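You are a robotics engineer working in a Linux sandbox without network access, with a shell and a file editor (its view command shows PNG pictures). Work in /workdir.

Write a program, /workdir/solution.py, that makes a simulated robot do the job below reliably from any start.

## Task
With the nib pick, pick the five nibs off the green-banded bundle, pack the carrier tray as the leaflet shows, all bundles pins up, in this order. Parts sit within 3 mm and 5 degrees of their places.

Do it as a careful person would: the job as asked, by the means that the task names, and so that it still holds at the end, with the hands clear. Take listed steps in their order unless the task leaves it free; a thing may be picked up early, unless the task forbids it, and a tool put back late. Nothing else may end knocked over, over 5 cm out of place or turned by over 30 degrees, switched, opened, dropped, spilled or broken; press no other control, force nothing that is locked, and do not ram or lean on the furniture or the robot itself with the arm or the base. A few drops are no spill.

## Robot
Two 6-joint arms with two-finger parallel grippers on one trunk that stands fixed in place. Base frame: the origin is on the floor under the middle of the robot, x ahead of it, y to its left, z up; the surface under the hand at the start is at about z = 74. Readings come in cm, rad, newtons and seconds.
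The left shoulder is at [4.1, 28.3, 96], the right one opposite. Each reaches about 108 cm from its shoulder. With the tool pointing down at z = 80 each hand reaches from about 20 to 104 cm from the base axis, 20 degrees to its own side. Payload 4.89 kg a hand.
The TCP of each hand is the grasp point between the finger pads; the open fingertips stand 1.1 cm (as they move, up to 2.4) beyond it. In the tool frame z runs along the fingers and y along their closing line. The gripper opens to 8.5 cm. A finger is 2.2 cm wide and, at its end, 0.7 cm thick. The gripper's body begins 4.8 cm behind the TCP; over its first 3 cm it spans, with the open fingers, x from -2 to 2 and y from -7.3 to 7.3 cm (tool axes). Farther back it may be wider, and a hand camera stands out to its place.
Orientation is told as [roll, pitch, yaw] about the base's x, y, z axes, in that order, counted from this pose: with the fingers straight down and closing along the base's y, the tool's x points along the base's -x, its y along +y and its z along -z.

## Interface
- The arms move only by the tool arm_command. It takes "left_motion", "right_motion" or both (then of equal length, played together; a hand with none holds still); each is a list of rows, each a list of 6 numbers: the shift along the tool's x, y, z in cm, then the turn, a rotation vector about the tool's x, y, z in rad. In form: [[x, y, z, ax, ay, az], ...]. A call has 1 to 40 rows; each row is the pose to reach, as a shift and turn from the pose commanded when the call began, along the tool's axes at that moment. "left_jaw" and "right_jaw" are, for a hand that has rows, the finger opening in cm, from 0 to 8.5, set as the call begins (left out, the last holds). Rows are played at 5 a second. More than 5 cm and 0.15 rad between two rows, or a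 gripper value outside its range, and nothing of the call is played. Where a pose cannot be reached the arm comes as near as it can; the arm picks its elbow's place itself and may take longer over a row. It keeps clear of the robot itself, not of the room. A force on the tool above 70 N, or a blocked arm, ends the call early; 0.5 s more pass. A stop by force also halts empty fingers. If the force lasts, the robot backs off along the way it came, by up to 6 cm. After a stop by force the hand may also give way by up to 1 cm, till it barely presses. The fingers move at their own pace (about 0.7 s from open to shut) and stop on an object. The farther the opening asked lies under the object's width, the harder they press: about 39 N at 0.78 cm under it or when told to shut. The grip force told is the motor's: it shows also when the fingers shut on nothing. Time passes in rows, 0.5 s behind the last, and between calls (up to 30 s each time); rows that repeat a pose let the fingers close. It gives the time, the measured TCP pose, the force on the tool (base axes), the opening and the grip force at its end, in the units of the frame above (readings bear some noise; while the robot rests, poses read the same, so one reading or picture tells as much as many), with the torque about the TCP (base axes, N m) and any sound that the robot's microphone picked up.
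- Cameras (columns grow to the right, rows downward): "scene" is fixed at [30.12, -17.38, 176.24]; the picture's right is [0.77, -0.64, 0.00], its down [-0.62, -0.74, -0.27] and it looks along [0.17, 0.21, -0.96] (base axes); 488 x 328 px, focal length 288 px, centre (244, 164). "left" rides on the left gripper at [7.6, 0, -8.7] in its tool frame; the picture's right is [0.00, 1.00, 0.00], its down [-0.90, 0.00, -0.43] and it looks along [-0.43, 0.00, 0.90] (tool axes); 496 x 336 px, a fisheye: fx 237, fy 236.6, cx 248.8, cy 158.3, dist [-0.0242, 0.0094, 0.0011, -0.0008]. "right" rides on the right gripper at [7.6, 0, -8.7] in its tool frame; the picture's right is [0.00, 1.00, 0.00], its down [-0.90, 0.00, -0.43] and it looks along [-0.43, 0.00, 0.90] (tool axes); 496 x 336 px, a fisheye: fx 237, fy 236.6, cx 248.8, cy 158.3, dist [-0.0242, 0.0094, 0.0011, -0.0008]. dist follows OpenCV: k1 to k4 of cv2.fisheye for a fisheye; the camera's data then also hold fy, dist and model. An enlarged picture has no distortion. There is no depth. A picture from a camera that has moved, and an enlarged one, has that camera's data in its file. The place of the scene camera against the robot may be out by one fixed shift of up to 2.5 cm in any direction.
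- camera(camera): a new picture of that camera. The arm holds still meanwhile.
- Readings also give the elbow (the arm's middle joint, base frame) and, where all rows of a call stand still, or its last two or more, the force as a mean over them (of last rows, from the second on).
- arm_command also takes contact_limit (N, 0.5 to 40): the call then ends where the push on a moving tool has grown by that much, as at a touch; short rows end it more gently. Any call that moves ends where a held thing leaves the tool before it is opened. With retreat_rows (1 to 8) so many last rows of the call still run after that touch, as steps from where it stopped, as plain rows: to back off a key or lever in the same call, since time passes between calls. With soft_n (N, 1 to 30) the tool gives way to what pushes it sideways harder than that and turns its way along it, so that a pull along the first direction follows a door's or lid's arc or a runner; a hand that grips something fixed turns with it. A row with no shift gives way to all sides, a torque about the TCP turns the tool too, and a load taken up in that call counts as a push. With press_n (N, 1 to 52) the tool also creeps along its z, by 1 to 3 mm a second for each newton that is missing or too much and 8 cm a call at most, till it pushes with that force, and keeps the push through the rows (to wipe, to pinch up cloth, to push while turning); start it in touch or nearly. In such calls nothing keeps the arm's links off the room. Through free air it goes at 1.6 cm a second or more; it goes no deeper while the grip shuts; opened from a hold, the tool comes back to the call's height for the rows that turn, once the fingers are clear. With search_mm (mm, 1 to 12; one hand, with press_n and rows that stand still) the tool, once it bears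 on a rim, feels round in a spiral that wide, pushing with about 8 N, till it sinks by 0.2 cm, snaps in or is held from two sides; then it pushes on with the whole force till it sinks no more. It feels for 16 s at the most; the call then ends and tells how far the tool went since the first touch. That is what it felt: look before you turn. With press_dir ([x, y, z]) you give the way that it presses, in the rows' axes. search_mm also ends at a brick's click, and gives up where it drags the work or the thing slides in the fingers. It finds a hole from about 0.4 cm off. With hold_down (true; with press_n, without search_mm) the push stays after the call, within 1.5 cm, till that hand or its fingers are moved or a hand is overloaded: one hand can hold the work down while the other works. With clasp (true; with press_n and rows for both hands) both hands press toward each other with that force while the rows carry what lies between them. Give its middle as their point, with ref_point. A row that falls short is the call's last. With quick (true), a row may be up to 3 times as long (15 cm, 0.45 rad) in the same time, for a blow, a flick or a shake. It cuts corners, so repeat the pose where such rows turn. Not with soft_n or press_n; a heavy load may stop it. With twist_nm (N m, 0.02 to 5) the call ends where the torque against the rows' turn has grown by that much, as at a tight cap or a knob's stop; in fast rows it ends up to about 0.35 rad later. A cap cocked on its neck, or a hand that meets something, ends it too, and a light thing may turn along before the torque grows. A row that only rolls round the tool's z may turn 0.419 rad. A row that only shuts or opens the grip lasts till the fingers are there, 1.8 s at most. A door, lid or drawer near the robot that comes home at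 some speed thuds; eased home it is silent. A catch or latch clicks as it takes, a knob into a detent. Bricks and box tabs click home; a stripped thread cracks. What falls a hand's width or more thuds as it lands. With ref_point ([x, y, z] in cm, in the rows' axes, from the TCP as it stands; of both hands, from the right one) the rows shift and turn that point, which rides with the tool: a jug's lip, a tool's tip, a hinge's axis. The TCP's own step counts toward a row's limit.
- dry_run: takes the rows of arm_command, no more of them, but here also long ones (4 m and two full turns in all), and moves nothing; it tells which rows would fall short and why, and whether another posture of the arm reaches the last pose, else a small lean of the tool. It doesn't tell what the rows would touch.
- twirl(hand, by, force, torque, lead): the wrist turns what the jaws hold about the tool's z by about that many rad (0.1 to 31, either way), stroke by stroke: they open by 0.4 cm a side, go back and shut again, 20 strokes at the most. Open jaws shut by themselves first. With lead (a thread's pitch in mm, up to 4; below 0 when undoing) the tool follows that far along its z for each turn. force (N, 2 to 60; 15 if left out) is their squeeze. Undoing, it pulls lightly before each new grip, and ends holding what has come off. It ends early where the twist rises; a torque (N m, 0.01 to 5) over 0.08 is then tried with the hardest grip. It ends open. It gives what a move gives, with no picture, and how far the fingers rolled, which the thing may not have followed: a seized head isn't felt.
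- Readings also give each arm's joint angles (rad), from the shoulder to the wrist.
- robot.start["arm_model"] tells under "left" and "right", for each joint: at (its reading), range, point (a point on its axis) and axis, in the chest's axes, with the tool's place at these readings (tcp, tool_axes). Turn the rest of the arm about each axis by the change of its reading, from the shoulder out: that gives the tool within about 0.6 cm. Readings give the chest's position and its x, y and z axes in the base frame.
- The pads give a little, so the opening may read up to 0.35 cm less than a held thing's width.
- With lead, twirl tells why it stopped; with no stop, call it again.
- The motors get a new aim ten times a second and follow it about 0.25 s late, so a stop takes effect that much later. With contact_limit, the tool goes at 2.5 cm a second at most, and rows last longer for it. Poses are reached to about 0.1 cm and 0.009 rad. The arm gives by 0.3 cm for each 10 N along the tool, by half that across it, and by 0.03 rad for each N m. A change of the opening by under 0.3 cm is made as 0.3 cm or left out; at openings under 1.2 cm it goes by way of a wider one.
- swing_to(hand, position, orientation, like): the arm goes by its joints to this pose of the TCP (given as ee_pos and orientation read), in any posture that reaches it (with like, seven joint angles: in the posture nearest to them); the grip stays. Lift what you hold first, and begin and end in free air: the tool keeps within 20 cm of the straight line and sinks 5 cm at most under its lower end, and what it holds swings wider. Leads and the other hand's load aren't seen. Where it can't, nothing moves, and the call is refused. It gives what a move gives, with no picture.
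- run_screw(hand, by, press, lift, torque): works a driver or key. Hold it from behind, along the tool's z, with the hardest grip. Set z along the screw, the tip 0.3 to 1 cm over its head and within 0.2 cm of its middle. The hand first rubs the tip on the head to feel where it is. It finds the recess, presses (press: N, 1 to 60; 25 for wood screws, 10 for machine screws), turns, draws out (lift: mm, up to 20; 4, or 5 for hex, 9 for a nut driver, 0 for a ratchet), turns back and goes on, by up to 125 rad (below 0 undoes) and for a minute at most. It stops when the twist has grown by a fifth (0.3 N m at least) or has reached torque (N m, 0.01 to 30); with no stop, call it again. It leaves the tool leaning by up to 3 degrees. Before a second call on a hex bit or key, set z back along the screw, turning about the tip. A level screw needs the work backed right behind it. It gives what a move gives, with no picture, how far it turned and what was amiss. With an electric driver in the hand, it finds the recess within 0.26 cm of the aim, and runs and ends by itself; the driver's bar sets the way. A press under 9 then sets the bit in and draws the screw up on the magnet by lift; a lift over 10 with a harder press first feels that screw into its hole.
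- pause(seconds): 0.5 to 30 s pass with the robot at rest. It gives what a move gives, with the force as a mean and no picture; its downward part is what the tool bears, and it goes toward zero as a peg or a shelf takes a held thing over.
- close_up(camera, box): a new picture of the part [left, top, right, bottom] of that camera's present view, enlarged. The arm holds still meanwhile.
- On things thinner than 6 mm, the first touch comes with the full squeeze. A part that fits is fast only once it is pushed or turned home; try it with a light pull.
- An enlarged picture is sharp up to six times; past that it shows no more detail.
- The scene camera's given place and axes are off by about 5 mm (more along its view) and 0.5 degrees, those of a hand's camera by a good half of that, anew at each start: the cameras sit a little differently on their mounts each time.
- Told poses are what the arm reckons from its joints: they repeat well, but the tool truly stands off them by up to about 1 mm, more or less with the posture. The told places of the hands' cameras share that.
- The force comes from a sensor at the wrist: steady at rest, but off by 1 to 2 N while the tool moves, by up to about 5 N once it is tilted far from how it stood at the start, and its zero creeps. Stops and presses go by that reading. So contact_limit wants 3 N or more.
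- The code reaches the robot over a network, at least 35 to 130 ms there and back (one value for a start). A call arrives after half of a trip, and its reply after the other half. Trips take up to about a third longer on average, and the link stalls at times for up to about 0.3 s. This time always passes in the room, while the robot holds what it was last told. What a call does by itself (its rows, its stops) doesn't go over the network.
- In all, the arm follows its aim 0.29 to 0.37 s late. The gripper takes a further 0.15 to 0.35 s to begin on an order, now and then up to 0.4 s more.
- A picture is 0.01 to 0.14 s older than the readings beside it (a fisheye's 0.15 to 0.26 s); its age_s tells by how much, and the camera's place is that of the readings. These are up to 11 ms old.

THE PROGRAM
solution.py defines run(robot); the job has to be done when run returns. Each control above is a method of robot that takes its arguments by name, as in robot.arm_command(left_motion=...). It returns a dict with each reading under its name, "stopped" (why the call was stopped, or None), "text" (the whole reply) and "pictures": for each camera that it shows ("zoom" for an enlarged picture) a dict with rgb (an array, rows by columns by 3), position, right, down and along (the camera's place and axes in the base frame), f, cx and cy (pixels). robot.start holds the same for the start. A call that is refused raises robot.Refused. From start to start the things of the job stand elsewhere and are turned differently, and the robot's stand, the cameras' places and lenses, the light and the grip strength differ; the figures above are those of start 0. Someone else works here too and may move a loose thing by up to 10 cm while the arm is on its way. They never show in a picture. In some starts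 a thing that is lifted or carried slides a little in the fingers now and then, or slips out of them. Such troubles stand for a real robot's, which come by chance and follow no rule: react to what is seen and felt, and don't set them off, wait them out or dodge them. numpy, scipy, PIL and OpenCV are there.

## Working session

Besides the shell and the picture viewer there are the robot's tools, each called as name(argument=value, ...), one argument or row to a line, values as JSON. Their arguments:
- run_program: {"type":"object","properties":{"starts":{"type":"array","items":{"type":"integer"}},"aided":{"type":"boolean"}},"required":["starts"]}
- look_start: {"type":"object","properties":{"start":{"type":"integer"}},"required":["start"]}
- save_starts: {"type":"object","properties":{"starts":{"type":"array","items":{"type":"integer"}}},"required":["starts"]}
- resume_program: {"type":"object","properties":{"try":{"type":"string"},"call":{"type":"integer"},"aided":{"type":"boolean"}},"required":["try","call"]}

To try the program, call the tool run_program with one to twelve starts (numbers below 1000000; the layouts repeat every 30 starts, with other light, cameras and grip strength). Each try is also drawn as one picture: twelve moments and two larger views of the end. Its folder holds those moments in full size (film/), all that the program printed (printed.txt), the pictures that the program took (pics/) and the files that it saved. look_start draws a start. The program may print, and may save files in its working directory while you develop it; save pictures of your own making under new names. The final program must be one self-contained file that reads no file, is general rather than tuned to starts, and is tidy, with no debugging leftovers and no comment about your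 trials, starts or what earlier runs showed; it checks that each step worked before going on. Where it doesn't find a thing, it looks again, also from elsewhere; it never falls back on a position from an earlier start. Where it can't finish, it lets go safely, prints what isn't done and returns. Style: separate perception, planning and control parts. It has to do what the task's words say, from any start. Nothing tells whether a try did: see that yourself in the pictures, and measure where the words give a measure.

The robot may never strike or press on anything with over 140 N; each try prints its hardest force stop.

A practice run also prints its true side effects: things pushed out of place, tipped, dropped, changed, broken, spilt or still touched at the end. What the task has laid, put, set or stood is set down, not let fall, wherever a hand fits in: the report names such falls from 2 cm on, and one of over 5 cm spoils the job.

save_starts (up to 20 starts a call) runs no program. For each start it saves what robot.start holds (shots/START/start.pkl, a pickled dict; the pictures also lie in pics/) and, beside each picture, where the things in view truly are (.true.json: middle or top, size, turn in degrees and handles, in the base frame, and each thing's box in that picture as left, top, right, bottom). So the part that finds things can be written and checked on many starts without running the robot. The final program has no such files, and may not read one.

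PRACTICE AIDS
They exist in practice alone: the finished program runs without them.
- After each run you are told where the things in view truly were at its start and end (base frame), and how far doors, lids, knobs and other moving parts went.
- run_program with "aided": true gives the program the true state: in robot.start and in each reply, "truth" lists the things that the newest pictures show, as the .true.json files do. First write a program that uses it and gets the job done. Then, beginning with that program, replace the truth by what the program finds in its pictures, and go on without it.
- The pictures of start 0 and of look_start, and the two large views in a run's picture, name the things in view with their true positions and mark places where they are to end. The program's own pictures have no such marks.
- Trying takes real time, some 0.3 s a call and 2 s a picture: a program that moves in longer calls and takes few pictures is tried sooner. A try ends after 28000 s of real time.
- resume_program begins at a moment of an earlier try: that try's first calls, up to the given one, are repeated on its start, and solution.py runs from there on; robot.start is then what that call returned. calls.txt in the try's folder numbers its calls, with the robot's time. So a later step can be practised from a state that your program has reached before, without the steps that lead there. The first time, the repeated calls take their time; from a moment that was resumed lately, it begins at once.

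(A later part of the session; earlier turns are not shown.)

```bash
cd /workdir && cat src/m_ctl.py src/n_scout.py
```

```text
# ----------------------------------------------------------- control: a hand

class Hand:
    """One arm with its gripper and camera; takes poses in the base frame."""

    ROW_CM, ROW_RAD, ROWS = 4.5, 0.14, 40

    def __init__(self, robot, name, bench):
        self.robot, self.name, self.bench, self.partner = robot, name, bench, None
        start = robot.start
        self.arm = ArmModel(start["arm_model"][name], np.array(start["chest position"], float))
        self.correction = np.zeros(6)
        self.load, self.held, self.width = None, None, 0.0  # the thing in the fingers, its pose in the tool frame, its width
        self.note(start)
        self.aim, self.jaw = self.pose, None
        self.lens = start["pictures"].get(name) or robot.camera(camera=name)["pictures"][name]
        self.mounts = [self.pose.inverse() @ camera_pose(self.lens)]

    def note(self, reply):
        get = lambda key: np.array(reply[f"{self.name}_{key}"], float)
        self.pose = Pose(get("ee_pos"), Rotation.from_euler("xyz", get("orientation")).as_matrix() @ TOOL_DOWN)
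        self.joints = get("joint angles")[ArmModel.USED]
        self.force, self.gap = get("force"), float(get("finger_gap"))
        if self.load:
            self.load.pose = self.pose @ self.held

    def play(self, poses, jaw=None, touching=False, **options):
        """Goes through the poses, one per row; tells why it was stopped, or None."""
        poses = list(poses)
        while poses:
            rows = [self.aim.twist_to(pose) for pose in poses[:self.ROWS]]
            rows = list(itertools.takewhile(lambda row: np.linalg.norm(row[3:]) < 2.0, rows))
            orders = {f"{self.name}_motion": [row.tolist() for row in rows]}
            if jaw is not None and jaw != self.jaw:
                self.jaw = orders[f"{self.name}_jaw"] = float(jaw)
            reply = self.robot.arm_command(**orders, **options)
            self.note(reply)
            self.partner.note(reply)
            self.aim, poses = poses[len(rows) - 1], poses[len(rows):]
            miss = self.aim.twist_to(self.pose)
            off, askew = (0, 0) if touching else np.linalg.norm(miss.reshape(2, 3), axis=1)
            stopped = reply["stopped"] or ("fell short" if off > 0.8 or askew > 0.05 else None)
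            log_reply(self, reply, stopped, miss)
            if stopped:
                self.aim = self.pose
            elif not poses:
                # Rows count from the robot's own aim, which shows only in where the arm settles.
                self.aim = Pose((self.pose if off > 0.09 else self.aim).p, (self.pose if askew > 0.007 else self.aim).R)
            self.feel_load()
            self.partner.feel_load()
            if stopped:
                return stopped
        return None

    def feel_load(self):
        if self.load and self.gap < min(0.6 * self.width, self.width - 0.22):
            thing, self.load = self.load, None
            raise thing.missing(f"the {thing.kind} slipped out of the {self.name} hand")

    def line(self, goal, step=ROW_CM, start=None):
        start = start or self.aim
        twist = start.twist_to(goal)
        count = max(1, int(np.ceil(max(np.linalg.norm(twist[:3]) / step, np.linalg.norm(twist[3:]) / self.ROW_RAD))))
        return [start.blend(goal, (i + 1) / count) for i in range(count)]

    def follow(self, way, step=ROW_CM, rest=2, **options):
        poses = [self.aim]
        for goal in way:
            if np.abs(poses[-1].twist_to(goal)).max() > 1e-6:
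                poses += self.line(goal, step, poses[-1])
        return self.play(poses[1:] + poses[-1:] * max(rest, len(poses) < 2), **options)

    def move(self, goal, **options):
        return self.follow([goal], **options)

    def shift(self, by, **options):
        return self.move(self.arm.within(self.aim.shifted(by)), **options)

    def set_jaw(self, opening):
        return self.play([self.aim] * 5, jaw=opening, touching=True)

    def fly(self, goal, jaw=None):
        """Goes briskly above the things, and slowly, feeling for a touch, where it sinks among them."""
        way = way_over(self.arm, self.bench, self.aim, self.joints, goal, self.cloud())
        sinks = way[-1].p[2] > goal.p[2] + 0.5
        stopped = self.follow(way + [goal] * (not sinks), step=3.0 if self.load else self.ROW_CM, rest=1 if sinks else 2, jaw=jaw)
        if sinks and not stopped:
            stopped = self.move(goal, step=0.5, contact_limit=12)
        if stopped:
            raise Trouble(f"the {self.name} hand was stopped on its way: {stopped}")

    def park(self):
        spot = Pose([42, 43 * SIDE[self.name], 108], tool_axes(0))
        if apart(self.pose.p, spot.p) > 1:
            self.fly(spot)

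    def travel(self, goal, jaw=None):
        """Goes over everything to a pose, with the other hand out of the way unless that holds something."""
        if not self.partner.load:
            self.partner.park()
        self.fly(goal, None if self.load else jaw)

    def creep(self, goal, limit):
        """Moves slowly toward a pose unless a push of `limit` N stops it; tells how far from the pose it is."""
        self.move(goal, step=0.5, contact_limit=limit, touching=True)
        return np.linalg.norm(self.pose.p - goal.p)

    def lower(self, goal, limit, mouth=0.0):
        """Lowers the tool till it bears on something, slowest near `goal` and the height `mouth`; tells how far above `goal` it is."""
        heights = [self.aim.p[2] - goal.p[2]]
        while heights[-1] > -0.8:
            heights.append(heights[-1] - (0.12 if -0.8 < heights[-1] - mouth < 0.8 or heights[-1] < 0.8 else 0.5))
        level, shares = self.aim.shifted(-UP * heights[0]), np.interp(heights, [mouth + 0.5, max(heights[0], mouth + 0.6)], [0, 1])
        way = [goal.blend(level, share).shifted(UP * height) for height, share in zip(heights, shares)]
        self.play(way[1:], contact_limit=limit, touching=True)
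        return self.pose.p[2] - goal.p[2]

    def insert(self, goal, fit):
        """Lowers the load into a narrow seat; where it lands on the mouth, tries a little to each side."""
        height = self.lower(goal, fit.push, fit.mouth)
        for eighths in (0, 4, 2, 6, 1, 5, 3, 7):
            log("inserted", round(height, 2))
            if not fit.sunk < height < fit.mouth + 0.8:
                break
            aside = goal.shifted(heading(goal.yaw + eighths * np.pi / 4) * fit.play * (1.3 if eighths % 2 else 1))
            self.follow([self.aim.shifted(UP * 0.7), aside.shifted(UP * (height + 0.7))], step=0.4, touching=True)
            height = self.lower(aside, fit.push, height)
        return height

    def grip(self, thing):
        self.width = grip_width(thing, self.pose)
        self.set_jaw(0.0)
        log("gap", self.gap)
        if abs(self.gap - self.width) > min(0.45, 0.75 * self.width):
            self.let_go()
            raise thing.missing(f"the fingers did not close on the {thing.kind}")
        self.load, self.held, thing.seat = thing, centred(thing.kind, self.pose.inverse() @ thing.pose), None

    def let_go(self, play=WIDE):
        """Opens the fingers and draws them back."""
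        self.load = None
        self.set_jaw(self.width + play)
        self.move(backed(self.aim, 2.5), step=1.0, rest=0, touching=True)
        self.move(self.arm.within(backed(self.aim, STAND_OFF - 2.5)), step=2.0, touching=True)

    def cloud(self):
        """Points all over the gripper and its load, in the tool frame."""
        own = gripper_cloud(round(self.gap, 1))
        return np.vstack([own, self.held(self.load.cloud())]) if self.load else own

    def mount(self):
        """The told place of the camera on the tool."""
        return Pose(np.mean([m.p for m in self.mounts], axis=0),
                    Rotation.from_matrix([m.R for m in self.mounts]).mean().as_matrix())

    def zoom(self, point, width):
        """An enlarged picture, about `width` cm wide, round a point."""
        lens = self.lens
        sight = (self.pose @ self.mount()).nudged(self.correction).local(point)
        aside = np.hypot(*sight[:2]) + 1e-9
        centre = np.array([lens["cx"], lens["cy"]]) + lens["f"] * sight[:2] / aside * np.arctan2(aside, sight[2])
        size = np.array(lens["rgb"].shape[1::-1])
        half = np.clip(lens["f"] * np.arctan(width / 2 / np.linalg.norm(sight)), 25, size.min() / 2)
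        centre = np.clip(centre, half, size - half)
        reply = self.robot.close_up(camera=self.name, box=np.r_[centre - half, centre + half].tolist())
        view = View(reply["pictures"]["zoom"], self.correction)
        self.mounts.append(self.pose.inverse() @ view.told)
        view.tool = view.told @ self.mount().inverse()
        slack = 0.1 if self.correction.any() else 0.6
        view.blocked = view.silhouette(map(view.tool, gripper_solids(self.gap)), view.focal * slack / 11)
        log_view(self, view)
        return view

    def panorama(self):
        return self.zoom(self.pose(CAMERA_AT + CAMERA_AXIS * 50), 200)


# ----------------------------------------------------------- control: looking

class Scout:
    """Looks for things with the hands' cameras and keeps the bench up to date."""

    CENTRE, HALF = np.array([75.0, 0.0]), np.array([45.0, 65.0])
    COUNTS = {"tray": 1, "bundle": 8, "green bundle": 1, "pick": 1, "divider": 4, "hood": 1}
    SPOT_SIZES = {"bundle": (3.0, 2.1), "green bundle": (3.0, 2.1), "pick": (5.5, 1.4), "divider": (8.5, 7.0)}
    ROUND = [{"lean": 0.4, "pitch": -0.35}, {"pitch": 0.2}, {"lean": -0.4, "pitch": -0.35}]
    CALIBRATION = [{}, {"roll": 1.5}, {"roll": -1.5}, {"lean": 0.5}, {"lean": -0.5}]

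    def __init__(self, hands, bench):
        self.hands, self.bench = hands, bench
        self.panoramas, self.spots, self.overviews = [], [], 0

    def survey(self):
        self.overview()
        for hand in self.hands.values():
            self.find("tray")
            if not hand.correction.any():
                self.calibrate(hand)
        for kind in ("hood", "pick", "bundle", "green bundle", "divider"):
            self.find(kind)
        self.bench.add_fixtures()

    def overview(self):
        """Wide pictures from high up: they show the bins, the backdrop, and pale spots worth a closer look."""
        bench, shift = self.bench, (0, 5, -5)[self.overviews % 3]
        self.panoramas, self.overviews = [], self.overviews + 1
        for hand in self.hands.values():
            for x in (56, 78):
                hand.travel(Pose([x + shift, 22 * SIDE[hand.name] + shift, 114], tool_axes(0)), jaw=8.5)
                self.panoramas.append(hand.panorama())
        bins, self.rough_tray = bins_and_tray(self.panoramas, self.CENTRE, self.HALF)
        if not bench.all("bin"):
            if len(bins) < 2:
                raise Trouble("the two bins are not in sight")
            for pose in bins:
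                bench.add("bin", pose)
            bench.front = min(pose.p[0] for pose in bins) - BIN_HALF[0] - 1
        top, pale = pale_shares(self.panoramas, self.CENTRE, self.HALF, bench.front)
        bench.backdrop = backdrop_foot(top, (pale > 0) & (top.points[..., 0] > bench.front + 32))
        self.spots = pale_spots(top, (pale >= 0.5) & ~bench.in_container(top.points) & (bench.before_backdrop(top.points) > 0.5))

    def calibrate(self, hand):
        """Finds how the hand's camera sits, from views of the tray."""
        tray = self.bench.one("tray")
        yaw, views = bearing(tray.pose.p - hand.arm.points[0]), []
        stations = [(np.zeros(3), options) for options in self.CALIBRATION]
        for shift, options in stations + [(heading(yaw + np.pi / 2) * side * 9, {}) for side in (-1, 1)]:
            tool = vantage(hand.arm, self.bench, tray.pose.p + shift, 29, yaw, 0.0, **options)
            if tool:
                hand.travel(tool, jaw=8.5)
                views.append(hand.zoom(tray.pose.p, 28))
        correction, pose, errors = calibrate(views, tray.pose, hand.correction)
        log("calibrated", hand.name, correction, pose.p, errors)
        if np.sum(errors < 0.06) < max(4, len(views) - 1):
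            raise tray.missing("the views of the tray do not agree")
        hand.correction = correction
        self.bench.update(tray, pose)

    def hand_for(self, point):
        """The hand that reaches a point best; one that is already out is preferred, and one with a load is not sent away."""
        merit = lambda hand: hand.arm.slack(point) + 6 * (hand.pose.p[0] > 43) + 1000 * bool(hand.load)
        return max(self.hands.values(), key=merit)

    def look(self, point, width=30, hand=None, **slant):
        """A picture of a place from above, or None where no hand gets there."""
        hand = hand or self.hand_for(point)
        tool = vantage(hand.arm, self.bench, point, 0.93 * width, **slant)
        if tool is None:
            return None
        hand.travel(tool, jaw=8.5)
        view = hand.zoom(point, width)
        if hand.load and hand.load.kind != "hood":
            view.blocked |= view.silhouette(hand.load.solids(), 4)
        return view

    def likely_places(self, kind):
        bench = self.bench
        if kind == "tray":
            return [self.rough_tray.p] if self.rough_tray else []
        if kind == "hood":
            seen = [pose.p for view in self.panoramas for pose in knobs(view, self.CENTRE, self.HALF)
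                    if bench.before_backdrop(pose.p) > 3 and not bench.in_container(pose.p)]
            return sorted(seen, key=lambda point: -sum(apart(point, other) < 4 for other in seen) + abs(point[1]) / 100)[:4]
        unlike = lambda spot: np.abs(np.sort(spot[1])[::-1] - self.SPOT_SIZES[kind]).sum() + abs(spot[0].p[1]) / 30
        containers = [thing.pose.p for thing in bench.all("bin")] if kind == "bundle" else []
        return containers + [pose.p for pose, _ in sorted(self.spots, key=unlike)[:3]]

    def places(self, kind, last_seen):
        """Where to look, and with what sideways lean: likely places first, then the whole bench."""
        if last_seen:
            shifts = [np.zeros(3)] + [heading(k * np.pi / 2) * 8 for k in range(4)]
            yield from ((point + shift, 0.0) for shift in shifts for point in last_seen)
            if any(hand.load for hand in self.hands.values()):
                return
            self.overview()
        likely = self.likely_places(kind)
        if kind == "divider" and likely:
            yield from ((likely[0] + [dx, 0, 0], 0.0) for dx in (0, 8, -8))
        yield from ((point, lean) for lean in (0.0, 0.3, -0.3) for point in likely)
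        for y, x in itertools.product((0, 18, -18, 36, -36), (10, 26, 42)):
            yield np.array([self.bench.front + x, self.bench.middle_line() + y, TABLE]), 0.0

    def find(self, kind):
        """Looks till every thing of a kind is accounted for."""
        bench, count = self.bench, self.COUNTS[kind]
        complete = lambda: sum(not thing.lost for thing in bench.all(kind)) >= count
        if complete():
            return
        last_seen = [thing.middle for thing in bench.all(kind) if thing.lost]
        for point, lean in self.places(kind, last_seen):
            point = np.array([max(point[0], bench.front + 5), point[1], TABLE + 2])
            view = self.look(point, 24 if kind in ("pick", "green bundle") else 30, lean=lean)
            if view is None:
                continue
            for thing in bench.all("bin"):
                if apart(thing.pose.p, point) < 1:
                    thing.pose = refit("bin", view, thing.pose, bench.floor) or thing.pose
            seen = [Thing(kind, pose) for pose in detect(kind, view, point, 12, bench.floor)]
            if last_seen and kind in SEARCHES:
                seen = self.look_round(kind, point, view, list(filter(bench.is_new, seen)))
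            for thing in seen:
                bench.register(thing, count)
            log("looked for", kind, point, lean, [(thing.middle.round(1).tolist(), int(thing.askew)) for thing in bench.all(kind) if not thing.lost and (thing.askew or apart(thing.middle, point) < 18)])
            if complete():
                return
        raise Trouble(f"a {kind} cannot be found")

    def look_round(self, kind, point, view, level):
        """Sees from three more sides whether things that seem to lie level do so, and finds those that lie askew."""
        point = np.array([*level[0].middle[:2], point[2]]) if level else point
        views = [view] + list(filter(None, (self.look(point, 27, **slant) for slant in self.ROUND)))
        leaning = [Thing(kind, pose, askew=True) for pose in fallen(kind, views, point, 12)] if len(views) > 2 else []
        log_round(kind, level, leaning)
        return [next((other for other in level if other.is_like(thing, 0.6, 0.2)), thing) for thing in leaning] + level

    def find_lost(self):
        for kind in self.COUNTS:
            if any(thing.lost for thing in self.bench.all(kind)):
                self.find(kind)

    def screens(self, view, thing):
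        """The pixels in which loads and packed things may hide a thing."""
        loads = [hand.load for hand in self.hands.values() if hand.load]
        others = [other for other in self.bench.things if other is not thing and other.kind != "hood"
                  and (other in loads or other.seat and other.kind in BUNDLES)]
        return view.silhouette([solid for other in others for solid in other.solids()], 3)

    def confirm(self, view, thing):
        """Updates a resting thing from a close view."""
        pose = view and refit(thing.kind, view, thing.pose, self.bench.floor, self.screens(view, thing), bool(thing.seat))
        if pose is None:
            raise thing.missing(f"the {thing.kind} is not where it was")
        log_change(thing, pose)
        self.bench.update(thing, pose)

    def check(self, hand, thing):
        """Takes a picture of a resting thing from where the hand is, and updates it."""
        self.confirm(hand.zoom(thing.middle + UP * 3 * (thing.kind == "tray"), 11 if thing.kind in BUNDLES else 26), thing)

    def check_load(self, hand):
        """Takes a picture of the thing in the fingers, and updates how it sits there."""
        thing = hand.load
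        view = hand.zoom(thing.middle, 9 if thing.kind in BUNDLES else 14 if thing.kind == "pick" else 24)
        held = refit_held(thing.kind, view, hand.held)
        if held is None:
            raise Trouble(f"the {thing.kind} does not show where it should be in the {hand.name} hand")
        log_change(thing, view.tool @ held)
        hand.held, thing.pose = held, view.tool @ held
```

```bash
cd /workdir && cat src/p_job.py
```

```text
# --------------------------------------------------- control: taking and putting

class Handler:
    """Takes things, carries them, and puts them down or into the tray."""

    def __init__(self, hands, bench, scout):
        self.hands, self.bench, self.scout = hands, bench, scout
        self.arms = {name: hand.arm for name, hand in hands.items()}

    def grasps_for(self, thing):
        if thing.kind in BUNDLES:
            level = functools.partial(top_grasps, self.bench.one("tray")) if upright(thing.pose) else leaning_grasps
            return askew_bundle_grasps if thing.askew else level
        if thing.kind == "divider":
            level = edge_grasps if is_flat(thing) else functools.partial(divider_grasps, self.bench)
            return askew_divider_grasps if thing.askew else level
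        return knob_grasps if thing.kind == "hood" else stowing_grasps

    def can_take(self, hand, thing, grasps=None):
        return bool(workable_grasps(hand.arm, self.bench, thing, grasps or self.grasps_for(thing)))

    def taker(self, thing, grasps=None):
        """The hand to take a thing with, or None where neither can."""
        first = self.scout.hand_for(thing.middle)
        return next((hand for hand in (first, first.partner) if self.can_take(hand, thing, grasps)), None)

    def approach(self, hand, thing, grasps):
        """Brings the open fingers before a thing and looks closely at it; gives the grasp."""
        for _ in range(3):
            options = workable_grasps(hand.arm, self.bench, thing, grasps)
            if not options:
                thing.margin = MARGIN
                raise thing.missing(f"the {hand.name} hand has no way to grasp the {thing.kind}")
            planned, opening = options[0]
            log("take", thing.kind, thing.middle, planned.p, planned.R[:, 2], opening)
            hand.travel(hand.arm.within(backed(planned, STAND_OFF)), jaw=opening)
            if not thing.askew:
                self.scout.check(hand, thing)
            tool = nearest_grasp(grasps(thing.pose), planned)
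            if tool and pose_distance(tool, planned) < 0.8:
                hand.move(hand.arm.within(backed(tool, STAND_OFF - 0.5)), rest=0)
                return tool
        raise thing.missing(f"the {thing.kind} does not stay put")

    def take(self, thing, hand=None, grasps=None):
        """Grips a thing and lifts it; gives the hand that holds it."""
        hand = hand or self.taker(thing, grasps) or self.scout.hand_for(thing.middle)
        tool, flat = self.approach(hand, thing, grasps or self.grasps_for(thing)), is_flat(thing)
        if (hand.lower(tool, 4) if flat else hand.creep(tool, 7)) > 0.6:
            thing.margin = np.clip(self.bench.clearance(tool, hand.gap, [thing]), thing.margin, 0.4) + 0.2
            hand.move(hand.arm.within(backed(tool, STAND_OFF)), step=2.0, touching=True)
            raise thing.missing(f"the fingers met something on their way to the {thing.kind}")
        if flat:
            hand.move(hand.pose.shifted(UP * 0.14), touching=True)
        if apart(thing.middle, self.bench.one("tray").pose.p) > 9 and not thing.askew:
            thing.home = thing.pose
        hand.grip(thing)
        thing.margin = MARGIN
        if flat:
            hand.shift(way_out(self.bench, thing) + UP * 0.1, step=0.2, rest=0, touching=True)
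        hand.move(hand.aim.shifted(UP * (0.4 if thing.kind == "tray" else 2.5)), step=0.8, rest=0, touching=True)
        return hand

    def fetch(self, thing, place):
        """Takes a thing with a hand that also reaches a place, passing it on by way of the table if need be."""
        hand = self.taker(thing)
        if hand and hand.arm.slack(place) < min(0, hand.partner.arm.slack(place)) - 1:
            hand = hand.partner
            if not self.can_take(hand, thing):
                self.bring_near(thing)
        return self.take(thing, hand)

    def bring_near(self, thing):
        """Moves a thing to a free place that both hands reach."""
        hand = self.take(thing, grasps=shifting_grasps if thing.kind in BUNDLES and lying(thing.pose) else None)
        self.put_down(hand, near=[self.bench.front + 12, self.bench.middle_line(), TABLE])

    def set_down(self, hand, pose):
        """Sets the load down at a pose on the bench."""
        thing, tool = hand.load, pose @ hand.held.inverse()
        hand.travel(hand.arm.within(tool.shifted(UP * 3)))
        height = hand.lower(tool, 15 if hand.width == DIVIDER_THICK else 4)
        log("set down", thing.kind, pose.p, round(height, 2))
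        thing.balked = height > 1.5 and not thing.balked
        if thing.balked:
            hand.shift(UP * 3, touching=True)
            self.bench.add("obstacle", Pose([*pose.p[:2], TABLE]))
            raise Trouble(f"something is in the way of setting the {thing.kind} down")
        if hand.width == DIVIDER_HEIGHT:
            hand.move(hand.pose.shifted(UP * 0.1), touching=True)
        hand.let_go()
        thing.pose = Pose([*thing.pose.p[:2], pose.p[2]], pose.R)
        thing.lost, thing.askew = thing.askew or height > 1.5, False

    def put_down(self, hand, near=None):
        """Frees a hand: the pick goes on its rest, anything else where there is room."""
        thing = hand.load
        if thing.kind == "tray":
            hand.lower(hand.aim.shifted(UP * (TABLE - thing.pose.p[2])), 4)
            hand.let_go()
            return self.bench.update(thing, Pose([*thing.pose.p[:2], TABLE], about_z(thing.pose.yaw)))
        if thing.kind == "pick":
            pose = self.bench.one("rest").pose.shifted(UP * PICK_REST)
        else:
            tray, goal = self.bench.one("tray").pose, next(self.tray_goals([thing] + self.strays()), None)
            keep_off = [tray.blend(goal, share).p for share in (0.5, 1.0)] if goal else []
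            pose = free_place(hand.arm, self.bench, thing, hand.held, np.array(near or thing.middle), keep_off) or thing.home
        if pose is None:
            raise Trouble(f"there is no room to put the {thing.kind} down")
        self.set_down(hand, pose)

    def straighten(self, thing):
        """Puts a thing that lies askew down level, to be found again."""
        if thing.kind == "divider" and not self.taker(thing):
            return self.rake(thing)
        self.put_down(self.take(thing))

    def rake(self, thing):
        """Draws a divider flat onto free table with a light push of the shut fingers, to be found again."""
        hand = self.scout.hand_for(thing.middle)
        stroke = raking_stroke(hand.arm, self.bench, thing)
        if stroke is None:
            raise thing.missing("there is no way to draw the divider free")
        tool, shift = stroke
        log("rake", tool.p, shift)
        hand.travel(hand.arm.within(tool.shifted(UP * 3)), jaw=0.0)
        hand.lower(tool, 4)
        hand.shift(shift, step=0.2, press_n=4, touching=True)
        hand.move(hand.arm.within(hand.pose.shifted(UP * 4)), step=1.0, touching=True)
        thing.pose, thing.lost = thing.pose.shifted(shift), True

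    def stand_up(self, thing, slots_up=True):
        """Stands a lying bundle on its caps, or a flat divider on an edge."""
        if thing.kind in BUNDLES and not self.taker(thing):
            self.bring_near(thing)
        hand = self.take(thing)
        if thing.kind == "divider":
            if not 5.0 < abs(hand.held.p[0]) < 7.2:
                self.put_down(hand)
                self.take(thing, hand)
            hand = self.pass_divider(hand, slots_up)
        self.put_down(hand)

    def pass_divider(self, giver, slots_up):
        """Hands a divider that is held by its edges to the other hand, which takes it by its faces."""
        thing, taker = giver.load, giver.partner
        giving, taking = hand_over(self.arms, self.bench, giver.name, giver.held, slots_up)
        giver.travel(giving)
        taker.travel(backed(taking, 9), jaw=5.0)
        try:
            if taker.creep(taking, 7) > 0.6:
                raise Trouble("the fingers met something on their way to the divider")
            taker.grip(thing)
        except Trouble:
            taker.move(backed(taking, 9), step=2.0, touching=True)
            raise
        giver.let_go()
        giver.park()
        return taker

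    def hover(self, hand, seat):
        """Brings the load over its seat, by what the hand's camera shows of both; gives the seat as it will be taken."""
        thing, tray = hand.load, self.bench.one("tray")
        option = easiest_seat(hand.arm, self.bench, thing.kind, seat, hand.held)
        if option is None:
            raise Trouble(f"the {hand.name} hand cannot reach the place of the {thing.kind}")
        over = lambda: hand.arm.within(tray.pose @ option.shifted(UP * FITS[thing.kind].hover) @ hand.held.inverse())
        hand.travel(over())
        for _ in range(3):
            self.scout.check_load(hand)
            if thing.kind != "hood":
                self.scout.check(hand, tray)
            change = apart(hand.aim.p, over().p)
            hand.move(over(), step=1.0)
            if change < 0.5:
                break
        return option

    def seat(self, hand, seat):
        """Lowers the load into its seat in the tray, lets go, and looks how it sits."""
        thing, tray, fit = hand.load, self.bench.one("tray"), FITS[hand.load.kind]
        option = self.hover(hand, seat)
        tool = tray.pose @ option @ hand.held.inverse()
        height = hand.insert(tool, fit)
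        log("lowered", thing.kind, round(height, 2))
        if height > fit.sunk:
            hand.move(hand.arm.within(tool.shifted(UP * max(fit.hover, height + 2))), step=1.0, touching=True)
            raise Trouble(f"the {thing.kind} does not go into its place")
        hand.let_go(NARROW if thing.kind in BUNDLES else WIDE)
        thing.seat, thing.pose = option, tray.pose @ option
        if thing.kind == "hood":
            return self.press_home(hand, thing, tool.R)
        if thing.kind == "divider" and abs(height) > 0.25:
            self.press_home(hand, thing, tool.R)
        hand.move(hand.arm.within(hand.aim.shifted(UP * 3)), jaw=8.5)
        self.scout.check(hand, tray)
        self.scout.check(hand, thing)
        log("misfit", thing.kind, round(self.misfit(thing), 2))

    def press_home(self, hand, thing, axes):
        """Presses on a divider or the hood with shut fingers, and feels whether it is down."""
        top = thing.pose.p + UP * (KNOB_TOP if thing.kind == "hood" else DIVIDER_HEIGHT / 2)
        tool = Pose(top - axes @ [1.1 * np.sign(-axes[2, 0]) * (abs(axes[2, 0]) > 0.05), 0, fingertip(0.0)], axes)
        hand.move(hand.arm.within(tool.shifted(UP * 3)), jaw=0.0, rest=5)
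        height = hand.lower(tool, 15)
        log("pressed", round(height, 2))
        hand.shift(UP * 5, step=2.0, touching=True)
        if abs(height + 0.1) > 0.45:
            raise thing.missing(f"the {thing.kind} does not sit at the height of its place")

    def misfit(self, thing):
        return apart(thing.pose.p, self.bench.one("tray").pose(thing.seat.p))

    def tray_goals(self, without):
        """Where the tray may be slid to, if its places are not all in reach."""
        if tray_slack(self.arms, self.bench, self.bench.one("tray").pose) < -0.2:
            yield from tray_moves(self.arms, self.bench, without)

    def strays(self):
        return [thing for thing in self.bench.loose(*BUNDLES) if self.bench.floor(thing.middle) == TABLE]

    def bring_tray(self):
        """Slides the tray into reach if it is not, with any bundles that bar its way moved first."""
        bench, tray = self.bench, self.bench.one("tray")
        if not any(self.tray_goals([])) and any(self.tray_goals(self.strays())):
            for thing in self.strays():
                self.put_down(self.take(thing))
        for goal, hand in itertools.product(itertools.islice(self.tray_goals([]), 8), self.hands.values()):
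            grasps = functools.partial(sliding_grasps, hand.arm, bench, goal)
            if workable_grasps(hand.arm, bench, tray, grasps):
                log("tray goal", goal.p, np.degrees(wrap(goal.yaw - tray.pose.yaw)))
                self.take(tray, hand, grasps)
                hand.move(goal.shifted(UP * 0.4) @ hand.held.inverse(), step=1.0, contact_limit=12, touching=True)
                self.put_down(hand)
                return self.scout.confirm(self.scout.look(tray.pose.p, hand=hand), tray)


# ---------------------------------------------------------- control: the nibs

class NibPicker:
    """Works at the cap end of the green bundle, which the other hand holds still."""

    TRIES, PUSH, STROKE = 3, 3.5, 0.35

    def __init__(self, hand, scout):
        self.hand, self.scout = hand, scout

    def clear(self, cap):
        """Scrapes at the nibs till the pictures show none."""
        tries = np.zeros(len(NIBS), int)
        while True:
            cap, present = self.inspect(cap)
            if not len(present):
                return
            index = present[tries[present].argmin()]
            if tries[index] == self.TRIES:
                raise Trouble("a nib does not come off")
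            self.scout.check_load(self.hand)
            self.scrape(cap(NIBS[index]), cap.R[:, 2], (-1) ** tries[index])
            tries[index] += 1

    def inspect(self, cap):
        """The cap's pose, and the numbers of the nibs that are still on it."""
        views = []
        for side in (-1, 1):
            self.hand.move(needle_at(cap.p + CAP_NORMAL * 2 + [3 * side, 0, -1.5], self.hand.held), step=2.0)
            views.append(self.hand.zoom(cap.p, 6.5))
        cap = find_cap(views, cap, 1.0)
        if cap is None:
            raise Trouble("the cap of the green bundle does not show")
        reliefs = np.array([np.mean([nib_relief(view, nib) for view in views]) for nib in cap(NIBS)])
        log("cap", cap.p, "reliefs", reliefs)
        return cap, np.flatnonzero(reliefs > 2.5)

    def scrape(self, nib, normal, way):
        """Sets the needle firmly on the floor of the recess beside a nib, then draws it to and fro through the nib."""
        hand, across = self.hand, unit(np.cross(UP, normal)) * way
        frame = Pose(nib, np.column_stack([across, np.cross(normal, across), normal]))
        start, drift = np.array([-self.STROKE, 0.0]), np.zeros(2)
        at = lambda spot, out: needle_at(frame([*(spot - drift), out]), hand.held)
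        hand.follow([at(start, 1.2), at(start, 0.4)], step=1.0, rest=4)
        resting = hand.partner.force
        for out in np.arange(0.15, -0.7, -0.08):
            hand.play([at(start, out)] * 3, touching=True)
            push = (resting - hand.partner.force) @ normal
            if push > self.PUSH:
                break
            if push < 1.0:
                drift += 0.6 * (frame.local(hand.pose(hand.held([NEEDLE, 0, 0])))[:2] - start)
        log("floor at", round(out, 2), round(push, 1), drift, frame.local(hand.pose(hand.held([NEEDLE, 0, 0]))))
        strokes = np.array([[1, 0], [1, 0.07], [-1, 0.07], [-1, -0.07], [1, -0.07]]) * [self.STROKE, 1]
        hand.follow([at(spot, out) for spot in strokes], step=0.15, touching=True)
        hand.move(at(strokes[-1], 1.2), step=0.5, rest=0, touching=True)


# ----------------------------------------------------------- control: the job

class Job:
    """The steps of the task, each checked, and tried again where it failed."""

    ATTEMPTS = 10
    TOLERANCE = 0.24

    def __init__(self, robot):
        self.bench = Bench()
        self.hands = {name: Hand(robot, name, self.bench) for name in HANDS}
        for name, hand in self.hands.items():
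            hand.partner = self.hands[OTHER[name]]
        self.scout = Scout(self.hands, self.bench)
        self.handler = Handler(self.hands, self.bench, self.scout)
        self.troubles = (Trouble, robot.Refused, ValueError)
        self.nibs_off = False

    def steps(self):
        return [("look over the bench", self.scout.survey), ("pick the nibs off the green bundle", self.pick_nibs),
                ("fit the dividers", self.pack_dividers), ("put the green bundle in the middle", self.pack_green),
                ("pack the eight other bundles", self.pack_bundles), ("fit the hood", self.fit_hood),
                ("leave the pick on its rest", self.stow_pick)]

    def run(self):
        steps = self.steps()
        while steps and self.persist(*steps[0]):
            steps.pop(0)
        self.withdraw()
        print("Not done: " + "; ".join(name for name, _ in steps) if steps else "The job is done.")

    def persist(self, name, step):
        """Tries a step till it works; each new try begins with empty hands and everything found again."""
        log("STEP", name)
        failures, most = 0, len(self.bench.packed())
        while failures < self.ATTEMPTS:
            try:
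                self.restore_order()
                step()
                return True
            except self.troubles as trouble:
                print(f"Could not yet {name}: {trouble}.")
                log_trace()
                failures = 1 if len(self.bench.packed()) > most else failures + 1
                most = max(most, len(self.bench.packed()))
        return False

    def restore_order(self):
        """Frees the hands, finds what is lost, and puts down level what lies askew."""
        for hand in reversed(self.hands.values()):
            if hand.load:
                with contextlib.suppress(Trouble):
                    self.scout.find_lost()
            if hand.load:
                self.handler.put_down(hand)
        for _ in range(5):
            self.scout.find_lost()
            askew = [thing for thing in self.bench.things if thing.askew]
            if not askew:
                return
            self.handler.straighten(max(askew, key=lambda thing: thing.middle[2]))
        raise Trouble("something keeps lying askew")

    def withdraw(self):
        """Frees both hands, in the last resort by lowering the load where it is, and takes them away."""
        def lower_here(hand):
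            hand.lower(hand.aim.shifted(UP * (TABLE - hand.aim.p[2])), 5)
            hand.let_go()

        for hand in sorted(reversed(self.hands.values()), key=lambda hand: not hand.load):
            for action in (self.handler.put_down, self.handler.put_down, lower_here, Hand.park):
                with contextlib.suppress(*self.troubles):
                    if hand.load or action is Hand.park:
                        action(hand)

    def pick_nibs(self):
        left, right, handler = self.hands["left"], self.hands["right"], self.handler
        green, pick = self.bench.one("green bundle"), self.bench.one("pick")
        self.stow_pick()
        if self.nibs_off:
            return
        if not handler.can_take(left, green, leaning_grasps):
            handler.bring_near(green)
        handler.take(green, left, leaning_grasps)
        showing = showing_pose(self.bench, left.held) @ left.held.inverse()
        left.travel(showing.shifted([0, 14, 0]))
        handler.take(pick, right, working_grasp)
        cap = showing @ left.held @ Pose(R=HALF_TURN)
        right.travel(needle_at(cap([0, 0, 6]), right.held))
        try:
            left.move(showing, step=2.0)
            NibPicker(right, self.scout).clear(cap)
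            self.nibs_off = True
        finally:
            right.shift(CAP_NORMAL * 4, touching=True)
            left.shift([0, 14, 0], touching=True)
        self.scout.check_load(right)
        handler.put_down(right)
        self.scout.check(right, pick)
        handler.put_down(left)
        if not self.on_rest(pick):
            raise Trouble("the pick does not lie on its rest")

    def on_rest(self, pick):
        return pick.is_like(Thing("pick", self.bench.one("rest").pose.shifted(UP * PICK_REST)), 1.0, 0.15)

    def stow_pick(self):
        """Looks whether the pick lies on its rest, and puts it there if not."""
        pick = self.bench.one("pick")
        for _ in range(2):
            self.scout.confirm(self.scout.look(pick.pose.p, 22, hand=self.hands["right"]), pick)
            if self.on_rest(pick):
                return
            self.handler.put_down(self.handler.take(pick))
        raise Trouble("the pick does not lie on its rest")

    def free_places(self, kind, places):
        taken = [thing.seat.p for thing in self.bench.all(kind) if thing.seat]
        return [place for place in places if all(apart(place.p, other) > 1 for other in taken)]

    def pack_dividers(self):
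        bench, handler, tray = self.bench, self.handler, self.bench.one("tray")
        for thing in filter(is_flat, bench.loose("divider")):
            if not handler.taker(thing):
                handler.rake(thing)
                raise Trouble("a divider had to be drawn free")
            handler.stand_up(thing, slots_up=sum(upright(other.pose) for other in bench.all("divider")) < 2)
        while seats := self.free_places("divider", DIVIDER_SEATS):
            handler.bring_tray()
            place = tray.pose(seats[0].p)
            fitting = [thing for thing in bench.loose("divider") if upright(thing.pose) == upright(seats[0])]
            if not fitting:
                handler.rake(min(bench.loose("divider"), key=lambda thing: thing.pose.p[2]))
                raise Trouble("a divider stood the wrong way up")
            thing = min(fitting, key=lambda thing: (apart(thing.middle, place) > 2, thing.middle[0]))
            handler.seat(handler.fetch(thing, place), seats[0])

    def pack_bundle(self, thing, cell):
        handler = self.handler
        if not upright(thing.pose):
            handler.stand_up(thing)
        handler.seat(handler.fetch(thing, self.bench.one("tray").pose(cell.p)), cell)
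        self.centre(thing)

    def centre(self, thing):
        """Sets a packed bundle into its cell anew while it stands off the middle."""
        for _ in range(2):
            if self.handler.misfit(thing) > self.TOLERANCE:
                cell = Pose(thing.seat.p)
                self.handler.seat(self.handler.fetch(thing, thing.middle), cell)

    def pack_green(self):
        for green in self.bench.loose("green bundle"):
            self.handler.bring_tray()
            self.pack_bundle(green, Pose(MIDDLE_CELL))

    def pack_bundles(self):
        bench, handler, tray = self.bench, self.handler, self.bench.one("tray")
        self.pack_green()
        while loose := bench.loose("bundle"):
            handler.bring_tray()
            loose.sort(key=lambda thing: (thing.middle[1] < bench.middle_line(), not upright(thing.pose)))
            ways = [(thing, None) for thing in loose] + [(thing, shifting_grasps) for thing in loose if lying(thing.pose)]
            thing = next((thing for thing, grasps in ways if handler.taker(thing, grasps)), loose[0])
            hand = self.scout.hand_for(thing.middle)
            advantage = lambda cell: hand.arm.slack(tray.pose(cell.p)) - hand.partner.arm.slack(tray.pose(cell.p))
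            self.pack_bundle(thing, max(self.free_places("bundle", map(Pose, CELLS)), key=advantage))

    def inspect_tray(self, hand):
        """Makes sure that all nine bundles stand in their cells."""
        tray, packed = self.bench.one("tray"), self.bench.all(*BUNDLES)
        self.scout.confirm(self.scout.look(tray.pose.p + UP * 3, 24, hand=hand), tray)
        view = hand.zoom(tray.pose.p + UP * CORE, 20)
        for thing in packed:
            self.scout.confirm(view, thing)
        for thing in packed:
            self.centre(thing)

    def fit_hood(self):
        handler, tray = self.handler, self.bench.one("tray")
        for hood in self.bench.loose("hood"):
            self.pack_bundles()
            self.inspect_tray(handler.taker(hood) or self.scout.hand_for(tray.pose.p))
            handler.seat(handler.fetch(hood, tray.pose.p), HOOD_SEAT)


def run(robot):
    Job(robot).run()
```

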